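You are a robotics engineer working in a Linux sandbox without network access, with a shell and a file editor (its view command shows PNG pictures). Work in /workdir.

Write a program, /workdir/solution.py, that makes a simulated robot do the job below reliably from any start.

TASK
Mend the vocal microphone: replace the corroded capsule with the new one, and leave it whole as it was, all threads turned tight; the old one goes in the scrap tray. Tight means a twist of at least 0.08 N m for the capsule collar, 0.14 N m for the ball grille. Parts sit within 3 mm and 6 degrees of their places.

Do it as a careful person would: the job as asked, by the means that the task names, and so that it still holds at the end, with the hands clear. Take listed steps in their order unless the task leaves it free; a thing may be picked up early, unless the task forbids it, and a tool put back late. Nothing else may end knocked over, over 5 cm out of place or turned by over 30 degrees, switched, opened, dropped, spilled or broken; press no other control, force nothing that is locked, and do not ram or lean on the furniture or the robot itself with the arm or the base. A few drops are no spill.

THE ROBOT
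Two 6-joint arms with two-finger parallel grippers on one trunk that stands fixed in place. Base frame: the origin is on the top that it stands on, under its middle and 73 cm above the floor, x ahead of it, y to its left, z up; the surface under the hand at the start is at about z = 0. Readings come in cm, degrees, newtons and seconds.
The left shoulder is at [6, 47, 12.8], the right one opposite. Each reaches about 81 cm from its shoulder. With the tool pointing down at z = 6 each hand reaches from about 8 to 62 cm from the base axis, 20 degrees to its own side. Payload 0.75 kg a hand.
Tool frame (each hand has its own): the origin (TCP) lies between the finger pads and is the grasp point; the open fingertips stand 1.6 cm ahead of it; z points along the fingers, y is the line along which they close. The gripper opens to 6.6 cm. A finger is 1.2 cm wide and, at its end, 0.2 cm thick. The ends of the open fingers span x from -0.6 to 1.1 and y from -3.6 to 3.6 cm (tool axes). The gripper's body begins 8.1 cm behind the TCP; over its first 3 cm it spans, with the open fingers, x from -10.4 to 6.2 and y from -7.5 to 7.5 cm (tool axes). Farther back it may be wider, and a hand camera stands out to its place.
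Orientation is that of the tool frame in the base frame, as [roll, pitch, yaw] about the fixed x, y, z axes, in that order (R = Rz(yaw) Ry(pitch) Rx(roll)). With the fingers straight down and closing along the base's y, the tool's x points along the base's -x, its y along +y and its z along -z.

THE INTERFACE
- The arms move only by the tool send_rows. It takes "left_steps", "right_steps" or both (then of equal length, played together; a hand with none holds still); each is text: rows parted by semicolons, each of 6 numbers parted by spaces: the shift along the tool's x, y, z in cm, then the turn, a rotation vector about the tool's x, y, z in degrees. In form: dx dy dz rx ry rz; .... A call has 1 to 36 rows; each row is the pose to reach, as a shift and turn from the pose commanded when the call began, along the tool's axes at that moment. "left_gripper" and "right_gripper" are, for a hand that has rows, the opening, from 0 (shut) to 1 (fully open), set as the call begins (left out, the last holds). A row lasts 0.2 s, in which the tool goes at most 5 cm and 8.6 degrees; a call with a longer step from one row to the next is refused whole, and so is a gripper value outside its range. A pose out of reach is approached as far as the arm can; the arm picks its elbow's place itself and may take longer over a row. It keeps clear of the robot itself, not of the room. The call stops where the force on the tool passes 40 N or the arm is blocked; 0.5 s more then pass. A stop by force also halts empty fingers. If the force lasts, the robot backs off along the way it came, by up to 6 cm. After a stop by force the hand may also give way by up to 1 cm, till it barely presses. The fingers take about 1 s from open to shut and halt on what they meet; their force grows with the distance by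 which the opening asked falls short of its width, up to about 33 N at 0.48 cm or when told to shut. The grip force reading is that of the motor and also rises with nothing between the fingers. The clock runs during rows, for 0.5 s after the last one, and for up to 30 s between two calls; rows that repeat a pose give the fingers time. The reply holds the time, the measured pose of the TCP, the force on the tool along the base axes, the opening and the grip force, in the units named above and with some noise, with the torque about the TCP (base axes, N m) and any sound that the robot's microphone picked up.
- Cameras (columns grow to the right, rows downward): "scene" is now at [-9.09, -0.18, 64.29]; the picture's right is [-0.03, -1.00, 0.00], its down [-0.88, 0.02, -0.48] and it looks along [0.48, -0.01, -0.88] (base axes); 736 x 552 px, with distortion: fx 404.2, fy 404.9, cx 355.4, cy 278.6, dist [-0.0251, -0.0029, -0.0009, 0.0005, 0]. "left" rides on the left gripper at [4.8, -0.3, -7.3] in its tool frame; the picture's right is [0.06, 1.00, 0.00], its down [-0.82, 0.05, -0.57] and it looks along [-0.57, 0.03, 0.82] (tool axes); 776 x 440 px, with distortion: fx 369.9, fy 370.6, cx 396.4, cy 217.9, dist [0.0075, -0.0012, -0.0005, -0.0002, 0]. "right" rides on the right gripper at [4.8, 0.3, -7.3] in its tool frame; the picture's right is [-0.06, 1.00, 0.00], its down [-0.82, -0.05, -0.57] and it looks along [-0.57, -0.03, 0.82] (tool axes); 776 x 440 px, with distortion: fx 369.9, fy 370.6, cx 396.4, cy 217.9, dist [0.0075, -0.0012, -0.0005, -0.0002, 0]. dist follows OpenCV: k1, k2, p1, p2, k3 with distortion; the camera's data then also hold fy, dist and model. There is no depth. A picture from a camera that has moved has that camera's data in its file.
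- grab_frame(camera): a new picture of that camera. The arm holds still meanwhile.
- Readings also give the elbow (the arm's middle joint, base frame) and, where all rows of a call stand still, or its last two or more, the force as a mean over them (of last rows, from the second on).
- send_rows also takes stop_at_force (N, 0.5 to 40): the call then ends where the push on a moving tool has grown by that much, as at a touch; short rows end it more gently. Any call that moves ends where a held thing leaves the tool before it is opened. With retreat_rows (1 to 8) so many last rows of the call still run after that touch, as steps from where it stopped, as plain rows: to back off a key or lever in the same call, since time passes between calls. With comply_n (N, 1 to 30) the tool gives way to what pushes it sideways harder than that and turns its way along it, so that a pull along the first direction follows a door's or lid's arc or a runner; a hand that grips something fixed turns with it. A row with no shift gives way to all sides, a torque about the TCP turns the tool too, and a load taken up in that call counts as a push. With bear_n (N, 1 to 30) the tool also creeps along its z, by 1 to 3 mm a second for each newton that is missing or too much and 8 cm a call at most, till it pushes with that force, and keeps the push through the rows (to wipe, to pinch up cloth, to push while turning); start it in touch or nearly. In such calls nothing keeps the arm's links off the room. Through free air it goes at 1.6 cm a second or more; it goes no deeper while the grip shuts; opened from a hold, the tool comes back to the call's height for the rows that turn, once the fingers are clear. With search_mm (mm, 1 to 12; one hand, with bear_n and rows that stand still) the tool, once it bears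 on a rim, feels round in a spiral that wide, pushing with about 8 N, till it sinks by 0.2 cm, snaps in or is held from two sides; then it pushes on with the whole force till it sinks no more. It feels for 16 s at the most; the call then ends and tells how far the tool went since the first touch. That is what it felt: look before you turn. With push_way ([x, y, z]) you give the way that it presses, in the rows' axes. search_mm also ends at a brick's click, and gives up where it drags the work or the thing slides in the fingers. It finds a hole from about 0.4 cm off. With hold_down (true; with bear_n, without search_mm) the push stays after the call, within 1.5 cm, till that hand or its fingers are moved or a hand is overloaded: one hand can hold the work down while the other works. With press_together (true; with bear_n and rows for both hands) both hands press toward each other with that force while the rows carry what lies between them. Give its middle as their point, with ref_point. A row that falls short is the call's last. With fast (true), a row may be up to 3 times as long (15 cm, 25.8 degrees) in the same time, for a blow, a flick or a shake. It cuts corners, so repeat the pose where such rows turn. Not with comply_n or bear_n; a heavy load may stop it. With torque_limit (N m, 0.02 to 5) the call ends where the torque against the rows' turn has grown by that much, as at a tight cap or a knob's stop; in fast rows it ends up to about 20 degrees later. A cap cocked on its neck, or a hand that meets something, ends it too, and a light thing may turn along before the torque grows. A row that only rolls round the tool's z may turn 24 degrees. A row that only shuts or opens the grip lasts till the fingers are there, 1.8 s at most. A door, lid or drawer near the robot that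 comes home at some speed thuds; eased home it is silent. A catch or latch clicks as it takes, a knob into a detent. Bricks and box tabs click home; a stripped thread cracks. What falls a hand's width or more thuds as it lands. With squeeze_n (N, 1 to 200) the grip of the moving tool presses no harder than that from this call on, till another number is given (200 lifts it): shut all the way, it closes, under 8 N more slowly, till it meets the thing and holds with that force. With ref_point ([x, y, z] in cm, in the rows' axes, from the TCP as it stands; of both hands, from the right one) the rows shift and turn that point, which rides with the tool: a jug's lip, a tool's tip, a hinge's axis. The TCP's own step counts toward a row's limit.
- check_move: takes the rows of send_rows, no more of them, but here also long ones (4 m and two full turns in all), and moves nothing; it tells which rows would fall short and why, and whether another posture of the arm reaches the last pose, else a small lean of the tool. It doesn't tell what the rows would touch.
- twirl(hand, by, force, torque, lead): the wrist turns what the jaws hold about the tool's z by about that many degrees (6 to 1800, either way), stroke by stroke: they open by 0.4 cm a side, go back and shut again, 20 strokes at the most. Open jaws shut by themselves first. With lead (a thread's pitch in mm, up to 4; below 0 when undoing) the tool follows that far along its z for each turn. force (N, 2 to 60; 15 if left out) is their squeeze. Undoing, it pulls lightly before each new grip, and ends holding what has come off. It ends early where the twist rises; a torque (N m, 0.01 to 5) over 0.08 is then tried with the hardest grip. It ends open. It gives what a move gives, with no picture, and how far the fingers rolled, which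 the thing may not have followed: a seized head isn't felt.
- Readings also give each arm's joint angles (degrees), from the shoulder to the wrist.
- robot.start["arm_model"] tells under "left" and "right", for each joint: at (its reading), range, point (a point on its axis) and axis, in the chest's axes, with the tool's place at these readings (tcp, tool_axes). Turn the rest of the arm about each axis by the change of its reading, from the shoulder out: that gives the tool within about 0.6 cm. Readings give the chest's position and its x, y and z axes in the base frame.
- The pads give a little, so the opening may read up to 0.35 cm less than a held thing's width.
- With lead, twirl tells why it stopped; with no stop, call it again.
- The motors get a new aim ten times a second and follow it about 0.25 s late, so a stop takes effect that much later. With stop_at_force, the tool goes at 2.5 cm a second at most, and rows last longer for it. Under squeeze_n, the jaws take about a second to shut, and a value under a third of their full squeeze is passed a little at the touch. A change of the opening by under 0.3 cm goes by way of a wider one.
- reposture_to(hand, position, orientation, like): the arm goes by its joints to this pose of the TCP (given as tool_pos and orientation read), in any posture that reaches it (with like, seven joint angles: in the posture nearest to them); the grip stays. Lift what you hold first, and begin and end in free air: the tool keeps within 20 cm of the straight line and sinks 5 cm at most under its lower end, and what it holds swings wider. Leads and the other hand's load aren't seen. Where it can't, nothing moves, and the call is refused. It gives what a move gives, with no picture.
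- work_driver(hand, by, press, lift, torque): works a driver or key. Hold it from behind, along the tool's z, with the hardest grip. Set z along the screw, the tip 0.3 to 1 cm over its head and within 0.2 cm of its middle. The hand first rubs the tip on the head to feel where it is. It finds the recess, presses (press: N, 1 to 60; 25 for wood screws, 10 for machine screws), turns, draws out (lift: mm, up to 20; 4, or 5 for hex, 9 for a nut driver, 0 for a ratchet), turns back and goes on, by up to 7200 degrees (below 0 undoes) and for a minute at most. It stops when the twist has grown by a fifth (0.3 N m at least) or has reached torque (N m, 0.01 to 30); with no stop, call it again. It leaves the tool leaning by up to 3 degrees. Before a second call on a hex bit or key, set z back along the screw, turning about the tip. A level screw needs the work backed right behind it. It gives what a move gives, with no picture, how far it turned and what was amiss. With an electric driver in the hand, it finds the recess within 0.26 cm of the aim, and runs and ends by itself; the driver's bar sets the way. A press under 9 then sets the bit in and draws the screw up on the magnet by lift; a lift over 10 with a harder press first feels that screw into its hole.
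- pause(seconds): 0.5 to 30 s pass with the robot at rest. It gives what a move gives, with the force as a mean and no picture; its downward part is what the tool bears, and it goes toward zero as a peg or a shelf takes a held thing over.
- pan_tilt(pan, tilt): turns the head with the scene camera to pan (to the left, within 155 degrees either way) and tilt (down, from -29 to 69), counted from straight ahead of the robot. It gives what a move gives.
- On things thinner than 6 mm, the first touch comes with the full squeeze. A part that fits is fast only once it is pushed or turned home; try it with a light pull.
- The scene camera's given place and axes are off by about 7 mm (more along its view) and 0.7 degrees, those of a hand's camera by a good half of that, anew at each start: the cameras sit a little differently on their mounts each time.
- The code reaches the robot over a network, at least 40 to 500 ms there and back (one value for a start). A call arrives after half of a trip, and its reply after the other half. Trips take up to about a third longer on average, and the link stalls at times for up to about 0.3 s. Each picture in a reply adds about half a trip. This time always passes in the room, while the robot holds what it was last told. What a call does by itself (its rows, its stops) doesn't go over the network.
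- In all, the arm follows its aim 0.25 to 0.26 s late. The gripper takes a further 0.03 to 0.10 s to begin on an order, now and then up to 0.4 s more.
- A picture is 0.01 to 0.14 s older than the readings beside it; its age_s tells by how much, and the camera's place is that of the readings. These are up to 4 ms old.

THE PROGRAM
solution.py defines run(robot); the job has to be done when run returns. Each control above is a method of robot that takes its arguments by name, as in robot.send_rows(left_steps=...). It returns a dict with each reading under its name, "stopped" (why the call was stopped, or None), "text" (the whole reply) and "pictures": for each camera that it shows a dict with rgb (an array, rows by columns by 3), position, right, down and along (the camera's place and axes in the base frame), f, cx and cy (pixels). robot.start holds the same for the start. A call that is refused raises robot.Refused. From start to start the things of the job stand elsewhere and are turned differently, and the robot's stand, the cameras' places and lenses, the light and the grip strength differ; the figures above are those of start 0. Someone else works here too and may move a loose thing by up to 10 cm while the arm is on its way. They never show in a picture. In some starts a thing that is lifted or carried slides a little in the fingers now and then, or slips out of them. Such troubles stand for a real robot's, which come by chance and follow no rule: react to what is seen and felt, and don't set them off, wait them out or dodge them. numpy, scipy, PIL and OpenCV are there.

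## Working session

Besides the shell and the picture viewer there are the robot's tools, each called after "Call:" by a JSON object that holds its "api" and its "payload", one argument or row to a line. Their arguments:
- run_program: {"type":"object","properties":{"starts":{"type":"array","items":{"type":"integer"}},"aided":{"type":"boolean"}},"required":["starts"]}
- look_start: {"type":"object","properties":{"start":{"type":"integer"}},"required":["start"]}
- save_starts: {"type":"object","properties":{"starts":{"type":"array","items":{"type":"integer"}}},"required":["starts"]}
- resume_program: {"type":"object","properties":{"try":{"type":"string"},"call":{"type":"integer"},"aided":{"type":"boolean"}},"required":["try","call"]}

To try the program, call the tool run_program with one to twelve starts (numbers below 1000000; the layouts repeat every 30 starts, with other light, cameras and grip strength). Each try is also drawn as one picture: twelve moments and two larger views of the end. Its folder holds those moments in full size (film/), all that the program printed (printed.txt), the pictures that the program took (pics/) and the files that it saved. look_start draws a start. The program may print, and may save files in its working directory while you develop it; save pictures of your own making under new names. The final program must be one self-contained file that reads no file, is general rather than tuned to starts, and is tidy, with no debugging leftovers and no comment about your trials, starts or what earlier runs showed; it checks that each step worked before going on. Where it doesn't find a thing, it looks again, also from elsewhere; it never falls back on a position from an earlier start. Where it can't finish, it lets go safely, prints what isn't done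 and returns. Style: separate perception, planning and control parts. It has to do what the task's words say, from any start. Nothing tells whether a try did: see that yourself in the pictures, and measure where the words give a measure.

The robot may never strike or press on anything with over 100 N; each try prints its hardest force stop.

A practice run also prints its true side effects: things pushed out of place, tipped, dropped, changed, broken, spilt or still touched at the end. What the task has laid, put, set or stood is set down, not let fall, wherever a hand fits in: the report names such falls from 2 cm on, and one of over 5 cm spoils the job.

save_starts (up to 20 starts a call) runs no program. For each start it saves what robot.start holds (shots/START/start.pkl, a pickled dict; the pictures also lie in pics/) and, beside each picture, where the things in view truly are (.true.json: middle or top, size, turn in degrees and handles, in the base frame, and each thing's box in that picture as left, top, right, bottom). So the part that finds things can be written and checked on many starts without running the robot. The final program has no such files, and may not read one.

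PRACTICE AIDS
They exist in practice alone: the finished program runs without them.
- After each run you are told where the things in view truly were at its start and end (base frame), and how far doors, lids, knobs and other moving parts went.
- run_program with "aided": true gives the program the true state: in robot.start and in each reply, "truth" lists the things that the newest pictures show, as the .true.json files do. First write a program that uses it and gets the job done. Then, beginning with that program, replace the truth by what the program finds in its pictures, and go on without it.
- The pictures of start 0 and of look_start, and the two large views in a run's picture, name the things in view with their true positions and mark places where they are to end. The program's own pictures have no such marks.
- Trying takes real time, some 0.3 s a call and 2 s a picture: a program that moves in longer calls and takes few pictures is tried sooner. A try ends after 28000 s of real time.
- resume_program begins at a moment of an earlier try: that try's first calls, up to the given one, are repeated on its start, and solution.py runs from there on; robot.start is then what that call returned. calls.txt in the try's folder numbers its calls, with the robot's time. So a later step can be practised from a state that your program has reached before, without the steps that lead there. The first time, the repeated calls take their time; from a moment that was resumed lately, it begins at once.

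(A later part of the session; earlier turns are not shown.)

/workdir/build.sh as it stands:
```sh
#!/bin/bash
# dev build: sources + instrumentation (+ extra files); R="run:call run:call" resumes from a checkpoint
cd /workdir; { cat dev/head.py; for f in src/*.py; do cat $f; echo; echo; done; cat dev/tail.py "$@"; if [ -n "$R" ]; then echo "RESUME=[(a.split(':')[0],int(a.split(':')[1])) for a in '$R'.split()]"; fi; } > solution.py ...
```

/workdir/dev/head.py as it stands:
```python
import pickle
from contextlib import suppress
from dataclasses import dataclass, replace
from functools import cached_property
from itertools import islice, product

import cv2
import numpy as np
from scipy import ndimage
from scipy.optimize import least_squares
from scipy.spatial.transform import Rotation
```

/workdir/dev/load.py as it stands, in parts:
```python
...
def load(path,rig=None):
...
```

Call:
{"api": "run_program", "payload": {
  "starts": [4020,4021,4022,4023,4024,4025,4026,4027,4028,4035,4036,4049],
  "aided": false
}}

```text
start 4020: the program ran to its end; ended at 944 s after 698 calls; force stops 0; side effects: none; picture: runs/041_start4020/film.png
truly, at the start (base frame, cm): new capsule middle [20.2, 18.7, 2.0], turned 160.0 degrees; ball grille middle [19.8, 0.0, 15.1], turned -90.0 degrees; scrap tray top [18.8, -13.9, 0.4], turned -82.0 degrees; extra long block middle [40.8, -35.5, 5.3], turned -91.0 degrees; diffuser leaflet middle [56.7, -52.0, 13.3], turned -90.0 degrees; capsule stand middle [16.8, 13.0, 1.3], turned -90.0 degrees; short block middle [32.8, -35.5, 1.5], turned -91.0 degrees; diffuser frame middle [27.3, -52.0, 1.6], turned -90.0 degrees; microphone leaflet middle [48.1, 2.4, 13.3], turned -85.0 degrees; long block middle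 [24.8, -35.5, 4.0], turned -83.0 degrees; extra long block middle [32.8, -27.5, 5.3], turned -85.0 degrees; short block middle [40.8, -27.5, 1.5], turned -94.0 degrees; long block middle [24.8, -27.5, 4.0], turned -94.0 degrees; medium block middle [24.8, -68.5, 2.8], turned -99.0 degrees; short block middle [16.8, -35.5, 1.5], turned -83.0 degrees; scrap tray middle [18.8, -13.9, 1.4], turned -82.0 degrees
truly, at the end (base frame, cm): ball grille middle [19.8, 0.0, 15.1], turned -2.0 degrees; corroded capsule middle [18.1, -11.2, 1.4], turned -179.0 degrees; scrap tray top [18.7, -13.8, 0.4], turned -82.0 degrees; capsule stand middle [16.8, 13.0, 1.3], turned -90.0 degrees; extra long block middle [40.8, -35.5, 5.3], turned -91.0 degrees; diffuser leaflet middle [56.7, -52.0, 13.3], turned -90.0 degrees; short block middle [32.8, -35.5, 1.5], turned -91.0 degrees; diffuser frame middle [27.3, -52.0, 1.6], turned -90.0 degrees; long block middle [24.8, -35.5, 4.0], turned -83.0 degrees; extra long block middle [32.8, -27.5, 5.3], turned -85.0 degrees; short block middle [40.8, -27.5, 1.5], turned -94.0 degrees; long block middle [24.8, -27.5, 4.0], turned -94.0 degrees; medium block middle [24.8, -68.5, 2.8], turned -99.0 degrees; short block middle [16.8, -35.5, 1.5], turned -83.0 degrees; medium block middle [16.8, -27.5, 2.8], turned -88.0 degrees; microphone leaflet middle [48.1, 2.4, 13.3], turned -85.0 degrees
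The microphone is mended and the corroded capsule is in the scrap tray.

start 4021: the program ran to its end; ended at 1028 s after 682 calls; force stops 0; side effects: none; picture: runs/041_start4021/film.png
truly, at the start (base frame, cm): new capsule middle [14.5, 26.0, 2.0], turned 81.0 degrees; ball grille middle [14.8, 5.0, 15.1], turned -90.0 degrees; scrap tray top [16.8, -10.4, 0.4], turned -73.0 degrees; diffuser leaflet middle [51.7, -47.0, 13.3], turned -90.0 degrees; microphone leaflet middle [40.5, 13.5, 13.3], turned -81.0 degrees; extra long block middle [35.8, -30.5, 5.3], turned -91.0 degrees; diffuser frame middle [22.3, -47.0, 1.6], turned -90.0 degrees; short block middle [27.8, -30.5, 1.5], turned -91.0 degrees; long block middle [19.8, -30.5, 4.0], turned -83.0 degrees; capsule stand middle [11.8, 18.0, 1.3], turned -90.0 degrees; extra long block middle [27.8, -22.5, 5.3], turned -85.0 degrees; medium block middle [19.8, -63.5, 2.8], turned -99.0 degrees; short block middle [35.8, -22.5, 1.5], turned -94.0 degrees; long block middle [19.8, -22.5, 4.0], turned -94.0 degrees; short block middle [11.8, -30.5, 1.5], turned -83.0 degrees
truly, at the end (base frame, cm): ball grille middle [14.8, 5.0, 15.1], turned 12.0 degrees; corroded capsule middle [16.4, -8.0, 1.4], turned 178.0 degrees; scrap tray top [16.8, -10.4, 0.4], turned -73.0 degrees; diffuser leaflet middle [51.7, -47.0, 13.3], turned -90.0 degrees; capsule stand middle [11.8, 18.0, 1.3], turned -90.0 degrees; extra long block middle [35.8, -30.5, 5.3], turned -91.0 degrees; microphone leaflet middle [40.5, 13.5, 13.3], turned -81.0 degrees; diffuser frame middle [22.3, -47.0, 1.6], turned -90.0 degrees; short block middle [27.8, -30.5, 1.5], turned -91.0 degrees; long block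 middle [19.8, -30.5, 4.0], turned -83.0 degrees; extra long block middle [27.8, -22.5, 5.3], turned -85.0 degrees; medium block middle [19.8, -63.5, 2.8], turned -99.0 degrees; short block middle [35.8, -22.5, 1.5], turned -94.0 degrees; scrap tray middle [16.8, -10.4, 1.4], turned -73.0 degrees; long block middle [19.8, -22.5, 4.0], turned -94.0 degrees; short block middle [11.8, -30.5, 1.5], turned -83.0 degrees
The microphone is mended and the corroded capsule is in the scrap tray.

start 4022: the program ran to its end; ended at 1056 s after 773 calls; force stops 0; side effects: none; picture: runs/041_start4022/film.png
truly, at the start (base frame, cm): new capsule middle [27.3, 12.2, 2.0], turned 9.0 degrees; ball grille middle [19.8, 0.0, 15.1], turned -90.0 degrees; scrap tray top [17.7, -14.0, 0.4], turned -90.0 degrees; extra long block middle [40.8, -35.5, 5.3], turned -91.0 degrees; diffuser leaflet middle [56.7, -52.0, 13.3], turned -90.0 degrees; microphone leaflet middle [41.1, -2.4, 13.3], turned -91.0 degrees; capsule stand middle [16.8, 13.0, 1.3], turned -90.0 degrees; short block middle [32.8, -35.5, 1.5], turned -91.0 degrees; diffuser frame middle [27.3, -52.0, 1.6], turned -90.0 degrees; long block middle [24.8, -35.5, 4.0], turned -83.0 degrees; extra long block middle [32.8, -27.5, 5.3], turned -85.0 degrees; short block middle [40.8, -27.5, 1.5], turned -94.0 degrees; long block middle [24.8, -27.5, 4.0], turned -94.0 degrees; medium block middle [24.8, -68.5, 2.8], turned -99.0 degrees; short block middle [16.8, -35.5, 1.5], turned -83.0 degrees; scrap tray middle [17.7, -14.0, 1.4], turned -90.0 degrees
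truly, at the end (base frame, cm): ball grille middle [19.8, 0.0, 15.1], turned -136.0 degrees; corroded capsule middle [16.9, -11.4, 1.4], turned -179.0 degrees; scrap tray top [17.7, -14.0, 0.4], turned -90.0 degrees; capsule stand middle [16.8, 13.0, 1.3], turned -90.0 degrees; extra long block middle [40.8, -35.5, 5.3], turned -91.0 degrees; diffuser leaflet middle [56.7, -52.0, 13.3], turned -90.0 degrees; short block middle [32.8, -35.5, 1.5], turned -91.0 degrees; diffuser frame middle [27.3, -52.0, 1.6], turned -90.0 degrees; long block middle [24.8, -35.5, 4.0], turned -83.0 degrees; extra long block middle [32.8, -27.5, 5.3], turned -85.0 degrees; short block middle [40.8, -27.5, 1.5], turned -94.0 degrees; long block middle [24.8, -27.5, 4.0], turned -94.0 degrees; medium block middle [24.8, -68.5, 2.8], turned -99.0 degrees; short block middle [16.8, -35.5, 1.5], turned -83.0 degrees; microphone leaflet middle [41.1, -2.4, 13.3], turned -91.0 degrees; medium block middle [16.8, -27.5, 2.8], turned -88.0 degrees
Setback: the new capsule isn't where it was
The microphone is mended and the corroded capsule is in the scrap tray.

start 4023: the program ran to its end; ended at 936 s after 722 calls; force stops 0; side effects: none; picture: runs/041_start4023/film.png
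truly, at the start (base frame, cm): new capsule middle [26.3, 1.6, 2.0], turned -20.0 degrees; ball grille middle [19.8, 0.0, 15.1], turned -90.0 degrees; scrap tray top [22.3, -13.1, 0.4], turned -67.0 degrees; extra long block middle [40.8, -35.5, 5.3], turned -91.0 degrees; diffuser leaflet middle [56.7, -52.0, 13.3], turned -90.0 degrees; microphone leaflet middle [47.3, -0.1, 13.3], turned -74.0 degrees; short block middle [32.8, -35.5, 1.5], turned -91.0 degrees; capsule stand middle [16.8, 13.0, 1.3], turned -90.0 degrees; diffuser frame middle [27.3, -52.0, 1.6], turned -90.0 degrees; long block middle [24.8, -35.5, 4.0], turned -83.0 degrees; extra long block middle [32.8, -27.5, 5.3], turned -85.0 degrees; short block middle [40.8, -27.5, 1.5], turned -94.0 degrees; long block middle [24.8, -27.5, 4.0], turned -94.0 degrees; scrap tray middle [22.3, -13.1, 1.4], turned -67.0 degrees; medium block middle [24.8, -68.5, 2.8], turned -99.0 degrees; short block middle [16.8, -35.5, 1.5], turned -83.0 degrees
truly, at the end (base frame, cm): ball grille middle [19.8, 0.0, 15.1], turned 161.0 degrees; corroded capsule middle [21.3, -10.7, 1.4], turned -173.0 degrees; scrap tray top [22.3, -13.1, 0.4], turned -67.0 degrees; capsule stand middle [16.8, 13.0, 1.3], turned -90.0 degrees; extra long block middle [40.8, -35.5, 5.3], turned -91.0 degrees; diffuser leaflet middle [56.7, -52.0, 13.3], turned -90.0 degrees; short block middle [32.8, -35.5, 1.5], turned -91.0 degrees; diffuser frame middle [27.3, -52.0, 1.6], turned -90.0 degrees; long block middle [24.8, -35.5, 4.0], turned -83.0 degrees; extra long block middle [32.8, -27.5, 5.3], turned -85.0 degrees; short block middle [40.8, -27.5, 1.5], turned -94.0 degrees; long block middle [24.8, -27.5, 4.0], turned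 -94.0 degrees; medium block middle [24.8, -68.5, 2.8], turned -99.0 degrees; short block middle [16.8, -35.5, 1.5], turned -83.0 degrees; microphone leaflet middle [47.3, -0.1, 13.3], turned -74.0 degrees; medium block middle [16.8, -27.5, 2.8], turned -88.0 degrees
The microphone is mended and the corroded capsule is in the scrap tray.

start 4024: the program ran to its end; ended at 960 s after 670 calls; force stops 0; side effects: none; picture: runs/041_start4024/film.png
truly, at the start (base frame, cm): new capsule middle [3.8, 15.9, 2.0], turned -147.0 degrees; ball grille middle [14.8, 5.0, 15.1], turned -90.0 degrees; scrap tray top [12.2, -13.0, 0.4], turned -98.0 degrees; diffuser leaflet middle [51.7, -47.0, 13.3], turned -90.0 degrees; microphone leaflet middle [37.4, 8.4, 13.3], turned -89.0 degrees; extra long block middle [35.8, -30.5, 5.3], turned -91.0 degrees; diffuser frame middle [22.3, -47.0, 1.6], turned -90.0 degrees; short block middle [27.8, -30.5, 1.5], turned -91.0 degrees; long block middle [19.8, -30.5, 4.0], turned -83.0 degrees; capsule stand middle [11.8, 18.0, 1.3], turned -90.0 degrees; extra long block middle [27.8, -22.5, 5.3], turned -85.0 degrees; medium block middle [19.8, -63.5, 2.8], turned -99.0 degrees; short block middle [35.8, -22.5, 1.5], turned -94.0 degrees; long block middle [19.8, -22.5, 4.0], turned -94.0 degrees; short block middle [11.8, -30.5, 1.5], turned -83.0 degrees
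truly, at the end (base frame, cm): ball grille middle [14.8, 5.0, 15.1], turned -40.0 degrees; corroded capsule middle [12.7, -10.6, 1.4], turned 152.0 degrees; scrap tray top [12.2, -13.2, 0.4], turned -98.0 degrees; diffuser leaflet middle [51.7, -47.0, 13.3], turned -90.0 degrees; capsule stand middle [11.8, 18.0, 1.3], turned -90.0 degrees; microphone leaflet middle [37.4, 8.4, 13.3], turned -89.0 degrees; extra long block middle [35.8, -30.5, 5.3], turned -91.0 degrees; diffuser frame middle [22.3, -47.0, 1.6], turned -90.0 degrees; short block middle [27.8, -30.5, 1.5], turned -91.0 degrees; long block middle [19.8, -30.5, 4.0], turned -83.0 degrees; extra long block middle [27.8, -22.5, 5.3], turned -85.0 degrees; medium block middle [19.8, -63.5, 2.8], turned -99.0 degrees; short block middle [35.8, -22.5, 1.5], turned -94.0 degrees; long block middle [19.8, -22.5, 4.0], turned -94.0 degrees; short block middle [11.8, -30.5, 1.5], turned -83.0 degrees; scrap tray middle [12.2, -13.2, 1.4], turned -98.0 degrees
The microphone is mended and the corroded capsule is in the scrap tray.

start 4025: the program ran to its end; ended at 1005 s after 744 calls; force stops 0; side effects: none; picture: runs/041_start4025/film.png
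truly, at the start (base frame, cm): new capsule middle [20.0, 7.8, 2.0], turned 36.0 degrees; ball grille middle [19.8, 0.0, 15.1], turned -90.0 degrees; scrap tray top [24.0, -10.5, 0.4], turned -77.0 degrees; extra long block middle [40.8, -35.5, 5.3], turned -91.0 degrees; diffuser leaflet middle [56.7, -52.0, 13.3], turned -90.0 degrees; microphone leaflet middle [48.1, 10.2, 13.3], turned -70.0 degrees; capsule stand middle [16.8, 13.0, 1.3], turned -90.0 degrees; short block middle [32.8, -35.5, 1.5], turned -91.0 degrees; diffuser frame middle [27.3, -52.0, 1.6], turned -90.0 degrees; long block middle [24.8, -35.5, 4.0], turned -83.0 degrees; extra long block middle [32.8, -27.5, 5.3], turned -85.0 degrees; short block middle [40.8, -27.5, 1.5], turned -94.0 degrees; long block middle [24.8, -27.5, 4.0], turned -94.0 degrees; scrap tray middle [24.0, -10.5, 1.4], turned -77.0 degrees; short block middle [16.8, -35.5, 1.5], turned -83.0 degrees; medium block middle [16.8, -27.5, 2.8], turned -88.0 degrees
truly, at the end (base frame, cm): ball grille middle [19.8, 0.0, 15.1], turned 1.0 degrees; corroded capsule middle [25.0, -8.0, 1.4], turned 139.0 degrees; scrap tray top [24.1, -10.7, 0.4], turned -77.0 degrees; capsule stand middle [16.8, 13.0, 1.3], turned -90.0 degrees; extra long block middle [40.8, -35.5, 5.3], turned -91.0 degrees; diffuser leaflet middle [56.7, -52.0, 13.3], turned -90.0 degrees; short block middle [32.8, -35.5, 1.5], turned -91.0 degrees; diffuser frame middle [27.3, -52.0, 1.6], turned -90.0 degrees; long block middle [24.8, -35.5, 4.0], turned -83.0 degrees; extra long block middle [32.8, -27.5, 5.3], turned -85.0 degrees; short block middle [40.8, -27.5, 1.5], turned -94.0 degrees; long block middle [24.8, -27.5, 4.0], turned -94.0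 degrees; microphone leaflet middle [48.1, 10.2, 13.3], turned -70.0 degrees; medium block middle [24.8, -68.5, 2.8], turned -99.0 degrees; short block middle [16.8, -35.5, 1.5], turned -83.0 degrees; medium block middle [16.8, -27.5, 2.8], turned -88.0 degrees
Setback: the pop filter isn't where it was
The microphone is mended and the corroded capsule is in the scrap tray.

start 4026: the program ran to its end; ended at 1032 s after 674 calls; force stops 0; side effects: none; picture: runs/041_start4026/film.png
truly, at the start (base frame, cm): new capsule middle [19.1, 19.0, 2.0], turned 78.0 degrees; ball grille middle [14.8, 5.0, 15.1], turned -90.0 degrees; scrap tray top [10.4, -12.3, 0.4], turned -72.0 degrees; diffuser leaflet middle [51.7, -47.0, 13.3], turned -90.0 degrees; extra long block middle [35.8, -30.5, 5.3], turned -91.0 degrees; microphone leaflet middle [46.7, 9.6, 13.3], turned -76.0 degrees; diffuser frame middle [22.3, -47.0, 1.6], turned -90.0 degrees; short block middle [27.8, -30.5, 1.5], turned -91.0 degrees; long block middle [19.8, -30.5, 4.0], turned -83.0 degrees; extra long block middle [27.8, -22.5, 5.3], turned -85.0 degrees; capsule stand middle [11.8, 18.0, 1.3], turned -90.0 degrees; medium block middle [19.8, -63.5, 2.8], turned -99.0 degrees; short block middle [35.8, -22.5, 1.5], turned -94.0 degrees; long block middle [19.8, -22.5, 4.0], turned -94.0 degrees; short block middle [11.8, -30.5, 1.5], turned -83.0 degrees
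truly, at the end (base frame, cm): ball grille middle [14.8, 5.0, 15.1], turned -13.0 degrees; corroded capsule middle [10.9, -9.7, 1.4], turned 152.0 degrees; scrap tray top [10.5, -12.4, 0.4], turned -72.0 degrees; diffuser leaflet middle [51.7, -47.0, 13.3], turned -90.0 degrees; capsule stand middle [11.8, 18.0, 1.3], turned -90.0 degrees; extra long block middle [35.8, -30.5, 5.3], turned -91.0 degrees; diffuser frame middle [22.3, -47.0, 1.6], turned -90.0 degrees; short block middle [27.8, -30.5, 1.5], turned -91.0 degrees; microphone leaflet middle [46.7, 9.6, 13.3], turned -76.0 degrees; long block middle [19.8, -30.5, 4.0], turned -83.0 degrees; extra long block middle [27.8, -22.5, 5.3], turned -85.0 degrees; medium block middle [19.8, -63.5, 2.8], turned -99.0 degrees; short block middle [35.8, -22.5, 1.5], turned -94.0 degrees; long block middle [19.8, -22.5, 4.0], turned -94.0 degrees; scrap tray middle [10.5, -12.4, 1.4], turned -72.0 degrees; short block middle [11.8, -30.5, 1.5], turned -83.0 degrees
The microphone is mended and the corroded capsule is in the scrap tray.

start 4027: the program ran to its end; ended at 833 s after 690 calls; force stops 0; side effects: none; picture: runs/041_start4027/film.png
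truly, at the start (base frame, cm): new capsule middle [12.6, 16.5, 2.0], turned 77.0 degrees; ball grille middle [19.8, 0.0, 15.1], turned -90.0 degrees; scrap tray top [24.0, -10.9, 0.4], turned -54.0 degrees; extra long block middle [40.8, -35.5, 5.3], turned -91.0 degrees; diffuser leaflet middle [56.7, -52.0, 13.3], turned -90.0 degrees; capsule stand middle [16.8, 13.0, 1.3], turned -90.0 degrees; short block middle [32.8, -35.5, 1.5], turned -91.0 degrees; diffuser frame middle [27.3, -52.0, 1.6], turned -90.0 degrees; long block middle [24.8, -35.5, 4.0], turned -83.0 degrees; extra long block middle [32.8, -27.5, 5.3], turned -85.0 degrees; microphone leaflet middle [49.1, 1.5, 13.3], turned -92.0 degrees; short block middle [40.8, -27.5, 1.5], turned -94.0 degrees; long block middle [24.8, -27.5, 4.0], turned -94.0 degrees; scrap tray middle [24.0, -10.9, 1.4], turned -54.0 degrees; short block middle [16.8, -35.5, 1.5], turned -83.0 degrees; medium block middle [16.8, -27.5, 2.8], turned -88.0 degrees
truly, at the end (base frame, cm): ball grille middle [19.8, 0.0, 15.1], turned -12.0 degrees; corroded capsule middle [24.4, -8.2, 1.4], turned 148.0 degrees; scrap tray top [24.0, -11.0, 0.4], turned -54.0 degrees; capsule stand middle [16.8, 13.0, 1.3], turned -90.0 degrees; extra long block middle [40.8, -35.5, 5.3], turned -91.0 degrees; diffuser leaflet middle [56.7, -52.0, 13.3], turned -90.0 degrees; short block middle [32.8, -35.5, 1.5], turned -91.0 degrees; diffuser frame middle [27.3, -52.0, 1.6], turned -90.0 degrees; long block middle [24.8, -35.5, 4.0], turned -83.0 degrees; extra long block middle [32.8, -27.5, 5.3], turned -85.0 degrees; short block middle [40.8, -27.5, 1.5], turned -94.0 degrees; long block middle [24.8, -27.5, 4.0], turned -94.0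 degrees; short block middle [16.8, -35.5, 1.5], turned -83.0 degrees; microphone leaflet middle [49.1, 1.5, 13.3], turned -92.0 degrees; medium block middle [16.8, -27.5, 2.8], turned -88.0 degrees; scrap tray middle [24.0, -11.0, 1.4], turned -54.0 degrees
The microphone is mended and the corroded capsule is in the scrap tray.

start 4028: the program ran to its end; ended at 1094 s after 683 calls; force stops 0; side effects: none; picture: runs/041_start4028/film.png
truly, at the start (base frame, cm): new capsule middle [16.3, 17.1, 2.0], turned 74.0 degrees; ball grille middle [19.8, 10.0, 15.1], turned -90.0 degrees; scrap tray top [12.6, -1.2, 0.4], turned -65.0 degrees; diffuser frame middle [27.3, -42.0, 1.6], turned -90.0 degrees; medium block middle [24.8, -58.5, 2.8], turned -99.0 degrees; diffuser leaflet middle [56.7, -42.0, 13.3], turned -90.0 degrees; long block middle [24.8, -25.5, 4.0], turned -83.0 degrees; extra long block middle [40.8, -25.5, 5.3], turned -91.0 degrees; capsule stand middle [16.8, 23.0, 1.3], turned -90.0 degrees; short block middle [32.8, -25.5, 1.5], turned -91.0 degrees; short block middle [16.8, -25.5, 1.5], turned -83.0 degrees; microphone leaflet middle [42.6, 9.9, 13.3], turned -90.0 degrees; extra long block middle [32.8, -17.5, 5.3], turned -85.0 degrees; long block middle [24.8, -17.5, 4.0], turned -94.0 degrees; medium block middle [16.8, -17.5, 2.8], turned -88.0 degrees; short block middle [40.8, -17.5, 1.5], turned -94.0 degrees
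truly, at the end (base frame, cm): ball grille middle [19.8, 10.0, 15.1], turned -3.0 degrees; corroded capsule middle [12.7, -1.1, 2.4], turned -90.0 degrees; scrap tray top [12.6, -1.2, 0.4], turned -65.0 degrees; capsule stand middle [16.8, 23.0, 1.3], turned -90.0 degrees; diffuser frame middle [27.3, -42.0, 1.6], turned -90.0 degrees; microphone leaflet middle [42.6, 9.9, 13.3], turned -90.0 degrees; medium block middle [24.8, -58.5, 2.8], turned -99.0 degrees; scrap tray middle [12.6, -1.2, 1.4], turned -65.0 degrees; diffuser leaflet middle [56.7, -42.0, 13.3], turned -90.0 degrees; long block middle [24.8, -25.5, 4.0], turned -83.0 degrees; extra long block middle [40.8, -25.5, 5.3], turned -91.0 degrees; short block middle [32.8, -25.5, 1.5], turned -91.0 degrees; short block middle [16.8, -25.5, 1.5], turned -83.0 degrees; extra long block middle [32.8, -17.5, 5.3], turned -85.0 degrees; long block middle [24.8, -17.5, 4.0], turned -94.0 degrees; medium block middle [16.8, -17.5, 2.8], turned -88.0 degrees
The microphone is mended and the corroded capsule is in the scrap tray.

start 4035: the program ran to its end; ended at 1118 s after 685 calls; force stops 0; side effects: none; picture: runs/041_start4035/film.png
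truly, at the start (base frame, cm): new capsule middle [12.7, 12.6, 2.0], turned -15.0 degrees; ball grille middle [14.8, 5.0, 15.1], turned -90.0 degrees; scrap tray top [17.4, -11.9, 0.4], turned -58.0 degrees; diffuser leaflet middle [51.7, -47.0, 13.3], turned -90.0 degrees; microphone leaflet middle [39.9, 15.5, 13.3], turned -95.0 degrees; extra long block middle [35.8, -30.5, 5.3], turned -91.0 degrees; diffuser frame middle [22.3, -47.0, 1.6], turned -90.0 degrees; short block middle [27.8, -30.5, 1.5], turned -91.0 degrees; capsule stand middle [11.8, 18.0, 1.3], turned -90.0 degrees; long block middle [19.8, -30.5, 4.0], turned -83.0 degrees; extra long block middle [27.8, -22.5, 5.3], turned -85.0 degrees; medium block middle [19.8, -63.5, 2.8], turned -99.0 degrees; short block middle [35.8, -22.5, 1.5], turned -94.0 degrees; long block middle [19.8, -22.5, 4.0], turned -94.0 degrees; short block middle [11.8, -30.5, 1.5], turned -83.0 degrees
truly, at the end (base frame, cm): ball grille middle [14.8, 5.0, 15.1], turned -41.0 degrees; corroded capsule middle [17.1, -9.7, 1.4], turned 171.0 degrees; scrap tray top [17.5, -12.2, 0.4], turned -58.0 degrees; diffuser leaflet middle [51.7, -47.0, 13.3], turned -90.0 degrees; capsule stand middle [11.8, 18.0, 1.3], turned -90.0 degrees; microphone leaflet middle [39.9, 15.5, 13.3], turned -95.0 degrees; extra long block middle [35.8, -30.5, 5.3], turned -91.0 degrees; diffuser frame middle [22.3, -47.0, 1.6], turned -90.0 degrees; short block middle [27.8, -30.5, 1.5], turned -91.0 degrees; long block middle [19.8, -30.5, 4.0], turned -83.0 degrees; extra long block middle [27.8, -22.5, 5.3], turned -85.0 degrees; medium block middle [19.8, -63.5, 2.8], turned -99.0 degrees; short block middle [35.8, -22.5, 1.5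], turned -94.0 degrees; long block middle [19.8, -22.5, 4.0], turned -94.0 degrees; scrap tray middle [17.5, -12.2, 1.4], turned -58.0 degrees; short block middle [11.8, -30.5, 1.5], turned -83.0 degrees
The microphone is mended and the corroded capsule is in the scrap tray.

start 4036: the program ran to its end; ended at 1163 s after 801 calls; force stops 0; side effects: none; picture: runs/041_start4036/film.png
truly, at the start (base frame, cm): new capsule middle [23.8, -1.2, 2.0], turned -126.0 degrees; ball grille middle [19.8, 0.0, 15.1], turned -90.0 degrees; scrap tray top [12.3, -12.2, 0.4], turned -55.0 degrees; microphone leaflet middle [41.9, 11.9, 13.3], turned -86.0 degrees; extra long block middle [40.8, -35.5, 5.3], turned -91.0 degrees; diffuser leaflet middle [56.7, -52.0, 13.3], turned -90.0 degrees; short block middle [32.8, -35.5, 1.5], turned -91.0 degrees; capsule stand middle [16.8, 13.0, 1.3], turned -90.0 degrees; diffuser frame middle [27.3, -52.0, 1.6], turned -90.0 degrees; long block middle [24.8, -35.5, 4.0], turned -83.0 degrees; extra long block middle [32.8, -27.5, 5.3], turned -85.0 degrees; short block middle [40.8, -27.5, 1.5], turned -94.0 degrees; long block middle [24.8, -27.5, 4.0], turned -94.0 degrees; medium block middle [24.8, -68.5, 2.8], turned -99.0 degrees; short block middle [16.8, -35.5, 1.5], turned -83.0 degrees; scrap tray middle [12.3, -12.2, 1.4], turned -55.0 degrees
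truly, at the end (base frame, cm): ball grille middle [19.8, 0.0, 15.1], turned 30.0 degrees; corroded capsule middle [12.5, -9.2, 1.4], turned 116.0 degrees; scrap tray top [12.3, -12.1, 0.4], turned -55.0 degrees; capsule stand middle [16.8, 13.0, 1.3], turned -90.0 degrees; extra long block middle [40.8, -35.5, 5.3], turned -91.0 degrees; diffuser leaflet middle [56.7, -52.0, 13.3], turned -90.0 degrees; microphone leaflet middle [41.9, 11.9, 13.3], turned -86.0 degrees; short block middle [32.8, -35.5, 1.5], turned -91.0 degrees; diffuser frame middle [27.3, -52.0, 1.6], turned -90.0 degrees; long block middle [24.8, -35.5, 4.0], turned -83.0 degrees; extra long block middle [32.8, -27.5, 5.3], turned -85.0 degrees; short block middle [40.8, -27.5, 1.5], turned -94.0 degrees; long block middle [24.8, -27.5, 4.0], turned -94.0 degrees; medium block middle [24.8, -68.5, 2.8], turned -99.0 degrees; short block middle [16.8, -35.5, 1.5], turned -83.0 degrees; medium block middle [16.8, -27.5, 2.8], turned -88.0 degrees
Setback: the fingers didn't close on the new capsule
The microphone is mended and the corroded capsule is in the scrap tray.

start 4049: the program ran to its end; ended at 843 s after 671 calls; force stops 0; side effects: none; picture: runs/041_start4049/film.png
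truly, at the start (base frame, cm): new capsule middle [18.2, 29.0, 2.0], turned -72.0 degrees; ball grille middle [19.8, 10.0, 15.1], turned -90.0 degrees; scrap tray top [14.6, 1.2, 0.4], turned -53.0 degrees; diffuser frame middle [27.3, -42.0, 1.6], turned -90.0 degrees; medium block middle [24.8, -58.5, 2.8], turned -99.0 degrees; microphone leaflet middle [45.1, 18.7, 13.3], turned -98.0 degrees; diffuser leaflet middle [56.7, -42.0, 13.3], turned -90.0 degrees; long block middle [24.8, -25.5, 4.0], turned -83.0 degrees; extra long block middle [40.8, -25.5, 5.3], turned -91.0 degrees; capsule stand middle [16.8, 23.0, 1.3], turned -90.0 degrees; short block middle [32.8, -25.5, 1.5], turned -91.0 degrees; short block middle [16.8, -25.5, 1.5], turned -83.0 degrees; extra long block middle [32.8, -17.5, 5.3], turned -85.0 degrees; long block middle [24.8, -17.5, 4.0], turned -94.0 degrees; medium block middle [16.8, -17.5, 2.8], turned -88.0 degrees; short block middle [40.8, -17.5, 1.5], turned -94.0 degrees
truly, at the end (base frame, cm): ball grille middle [19.8, 10.0, 15.1], turned -14.0 degrees; corroded capsule middle [14.8, 1.3, 2.4], turned -90.0 degrees; scrap tray top [14.6, 1.1, 0.4], turned -53.0 degrees; capsule stand middle [16.8, 23.0, 1.3], turned -90.0 degrees; scrap tray middle [14.6, 1.1, 1.4], turned -53.0 degrees; diffuser frame middle [27.3, -42.0, 1.6], turned -90.0 degrees; microphone leaflet middle [45.1, 18.7, 13.3], turned -98.0 degrees; medium block middle [24.8, -58.5, 2.8], turned -99.0 degrees; diffuser leaflet middle [56.7, -42.0, 13.3], turned -90.0 degrees; long block middle [24.8, -25.5, 4.0], turned -83.0 degrees; extra long block middle [40.8, -25.5, 5.3], turned -91.0 degrees; short block middle [32.8, -25.5, 1.5], turned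 -91.0 degrees; short block middle [16.8, -25.5, 1.5], turned -83.0 degrees; extra long block middle [32.8, -17.5, 5.3], turned -85.0 degrees; long block middle [24.8, -17.5, 4.0], turned -94.0 degrees; medium block middle [16.8, -17.5, 2.8], turned -88.0 degrees
The microphone is mended and the corroded capsule is in the scrap tray.
```

```bash
cd /workdir; ls runs/041_start4036; ls runs/041_start4036/pics | wc -l; ls runs/041_start4036/pics | tail -8; head -3 runs/041_start4036/calls.txt | cut -c1-400; grep -n "torque_limit" runs/041_start4036/calls.txt | tail -3 | cut -c1-400; grep -c grab_frame runs/041_start4036/calls.txt; cat runs/041_start4036/pics/$(ls runs/041_start4036/pics | grep json | tail -1) | head -c 900
```

```text
calls.txt
film
film.png
pics
printed.txt
solution.py
136
849_left.json
849_left.png
852_left.json
852_left.png
854_left.json
854_left.png
857_left.json
857_left.png
1 2.9 s send_rows
2 3.1 s grab_frame
3 5.3 s send_rows
65
{"position": [16.77, -1.35, 24.16], "right": [0.9195, -0.3883, 0.0609], "down": [-0.3571, -0.7608, 0.5419], "along": [-0.1641, -0.5201, -0.8382], "f": 369.9, "cx": 396.4, "cy": 217.9, "fy": 370.6, "dist": [0.0075, -0.0012, -0.0005, -0.0002, 0], "model": "radial", "age_s": 0.112}
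```

```bash
cd /workdir && cat > dev/sheet.py <<'E'
import sys,glob,json,os,cv2,numpy as np
def pics(r):
    out=[]
    for f in sorted(glob.glob(r+'/pics/*_left.png'),key=lambda n:int(os.path.basename(n).split('_')[0])):
        j=json.load(open(f[:-3]+'json')); out.append((f,j))
    return out
def px(j,p):
    d=np.array(p)-j['position']; z=d@j['along']; return np.array([j['cx']+j['f']*(d@j['right'])/z,j['cy']+j['f']*(d@j['down'])/z]),z
rows=[]
for r in sys.argv[2:]:
    P=pics(r); calls=[l.split() for l in open(r+'/calls.txt')]
    g=[int(c[0]) for c in calls if c[3]=='grab_frame']; P=P[-len(g):]
    # pairs of views taken within three calls of each other, after the survey
    pairs=[i for i in range(16,len(g)-1) if g[i+1]-g[i]==2 and P[i][1]['position'][2]>20 and (i+2>=len(g) or True)]
    seen=[]
    for i in pairs:
        j=P[i][1]; hit=np.array(j['position'])+16*np.array(j['along'])
        if hit[2]>9 and (not seen or i>seen[-1]+1): seen.append(i)
    ims=[]
    for i in seen[-6:]+[len(g)-1]:
        a=cv2.imread(P[i][0]); a=a[50:330,256:536]; a=cv2.resize(a,(190,190),interpolation=cv2.INTER_AREA)
        cv2.putText(a,f'{r[-4:]} c{g[i]}',(3,14),0,.45,(0,255,255),1); ims.append(a)
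    while len(ims)<7: ims.insert(0,ims[0]*0)
    rows.append(np.hstack(ims))
cv2.imwrite(sys.argv[1],np.vstack(rows))
E
R=(runs/041_*); python3 dev/sheet.py dev/s1.png ${R[@]:0:6}; python3 dev/sheet.py dev/s2.png ${R[@]:6:6}
```

```text
(no output)
```

View /workdir/dev/s1.png

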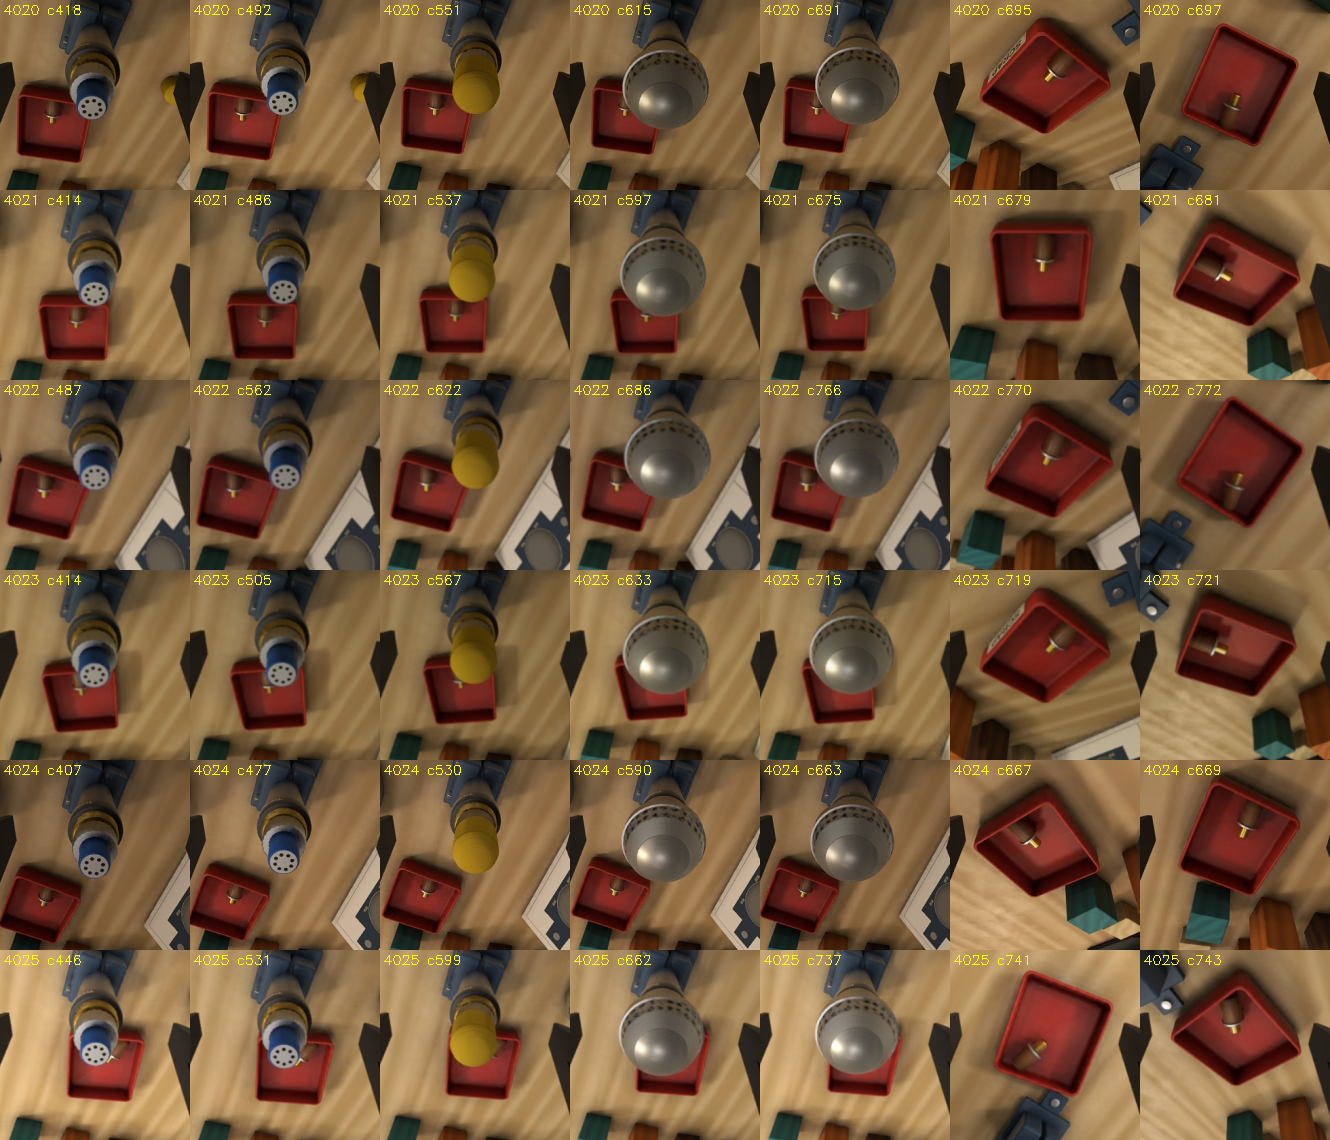

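View /workdir/dev/s2.png

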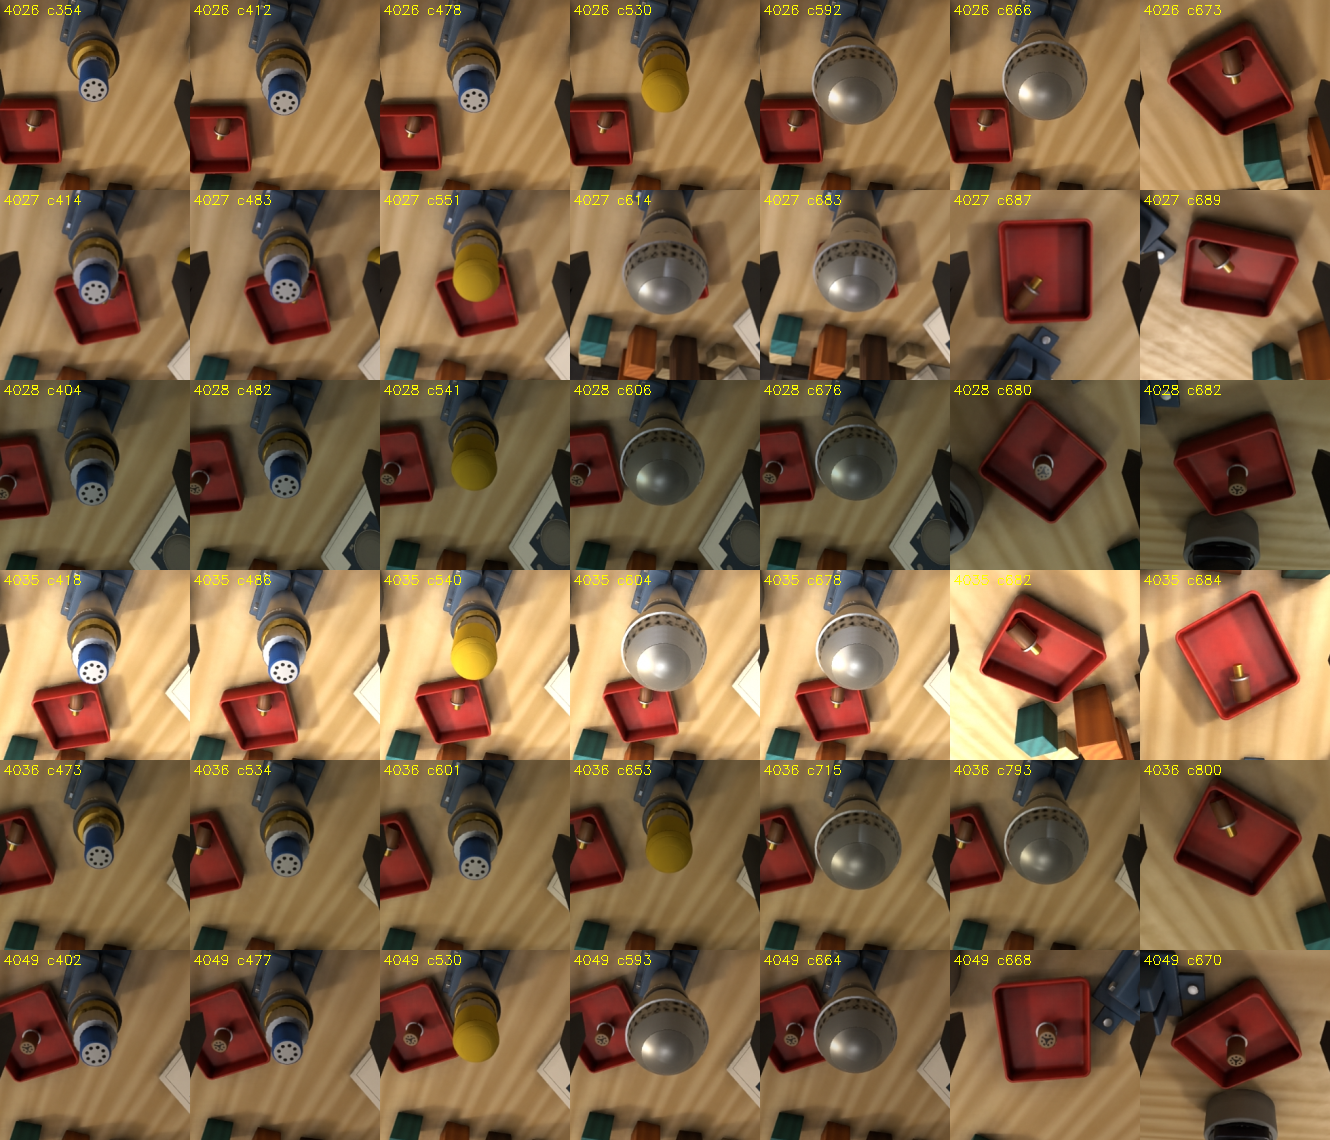

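```bash
cd /workdir && cat > dev/strip.py <<'E'
import sys,glob,json,os,cv2,numpy as np
ims=[]
for spec in sys.argv[2:]:
    r,a,b=spec.split(':'); r='runs/'+r
    P=sorted(glob.glob(r+'/pics/*_left.png'),key=lambda n:int(os.path.basename(n).split('_')[0]))
    g=[int(l.split()[0]) for l in open(r+'/calls.txt') if 'grab_frame' in l]; P=P[-len(g):]
    for f,n in zip(P,g):
        if int(a)<=n<=int(b):
            im=cv2.resize(cv2.imread(f),(388,220),interpolation=cv2.INTER_AREA); cv2.putText(im,f'{r[-4:]} c{n}',(3,14),0,.5,(0,255,255),1); ims.append(im)
while len(ims)%4: ims.append(ims[0]*0)
cv2.imwrite(sys.argv[1],np.vstack([np.hstack(ims[i:i+4]) for i in range(0,len(ims),4)]))
E
python3 dev/strip.py dev/s1.png 041_start4036:325:450; grep -n pause runs/041_start40{22,25,36}/calls.txt
```

```text
runs/041_start4022/calls.txt:323:323 416.3 s pause
runs/041_start4025/calls.txt:536:536 700.2 s pause
runs/041_start4036/calls.txt:355:355 507.6 s pause
```

View /workdir/dev/s1.png

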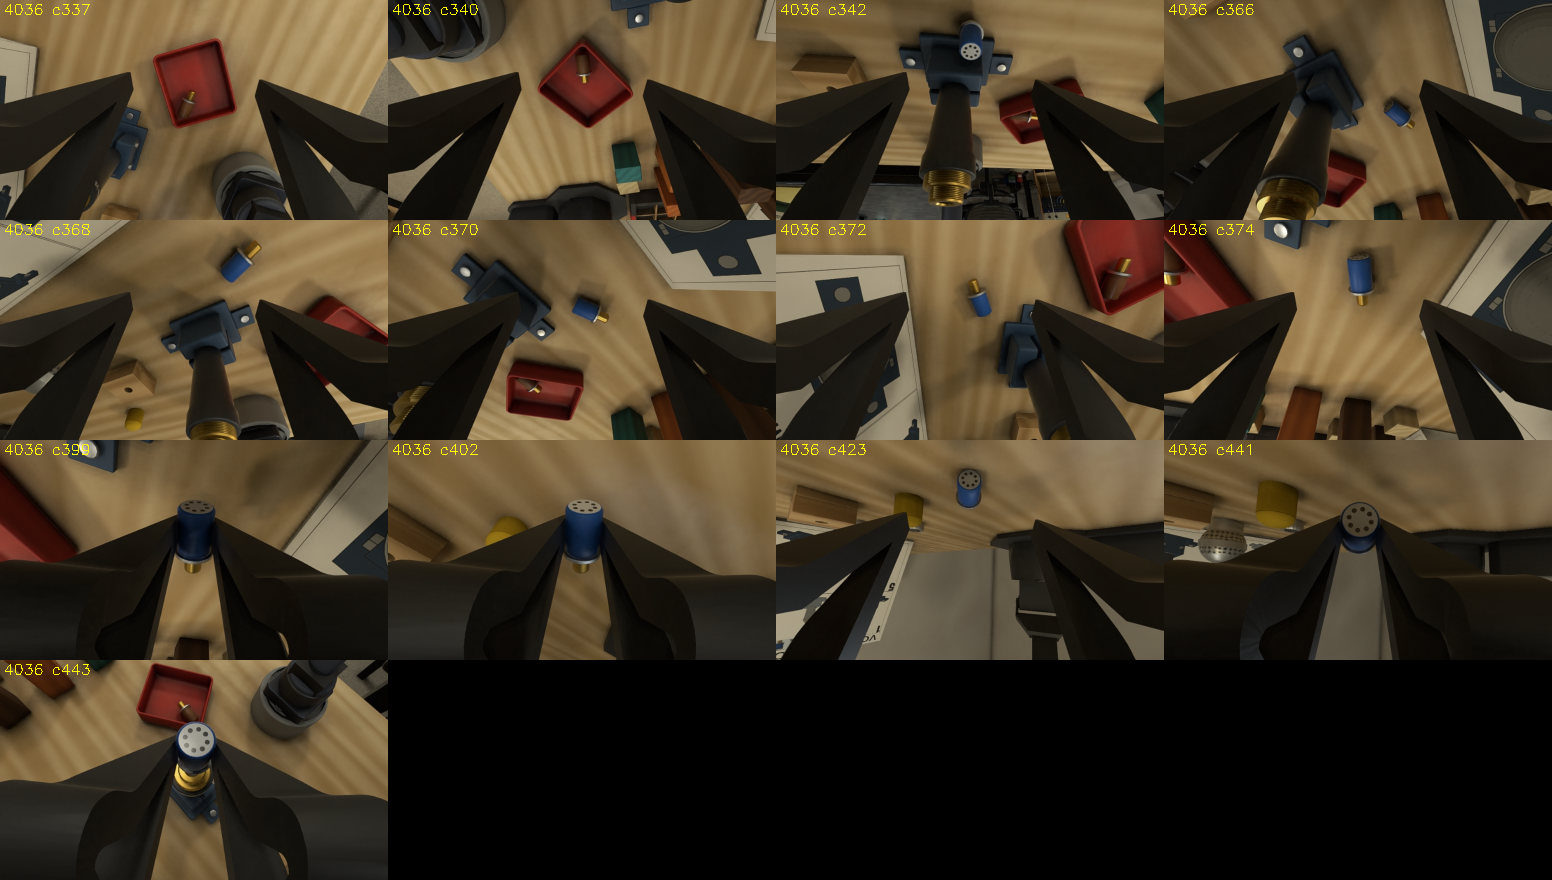

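```bash
cd /workdir && python3 dev/strip.py dev/s1.png 041_start4022:305:345 041_start4025:530:550; cp solution.py dev/final_041.py; ./build.sh
```

```text
(no output)
```

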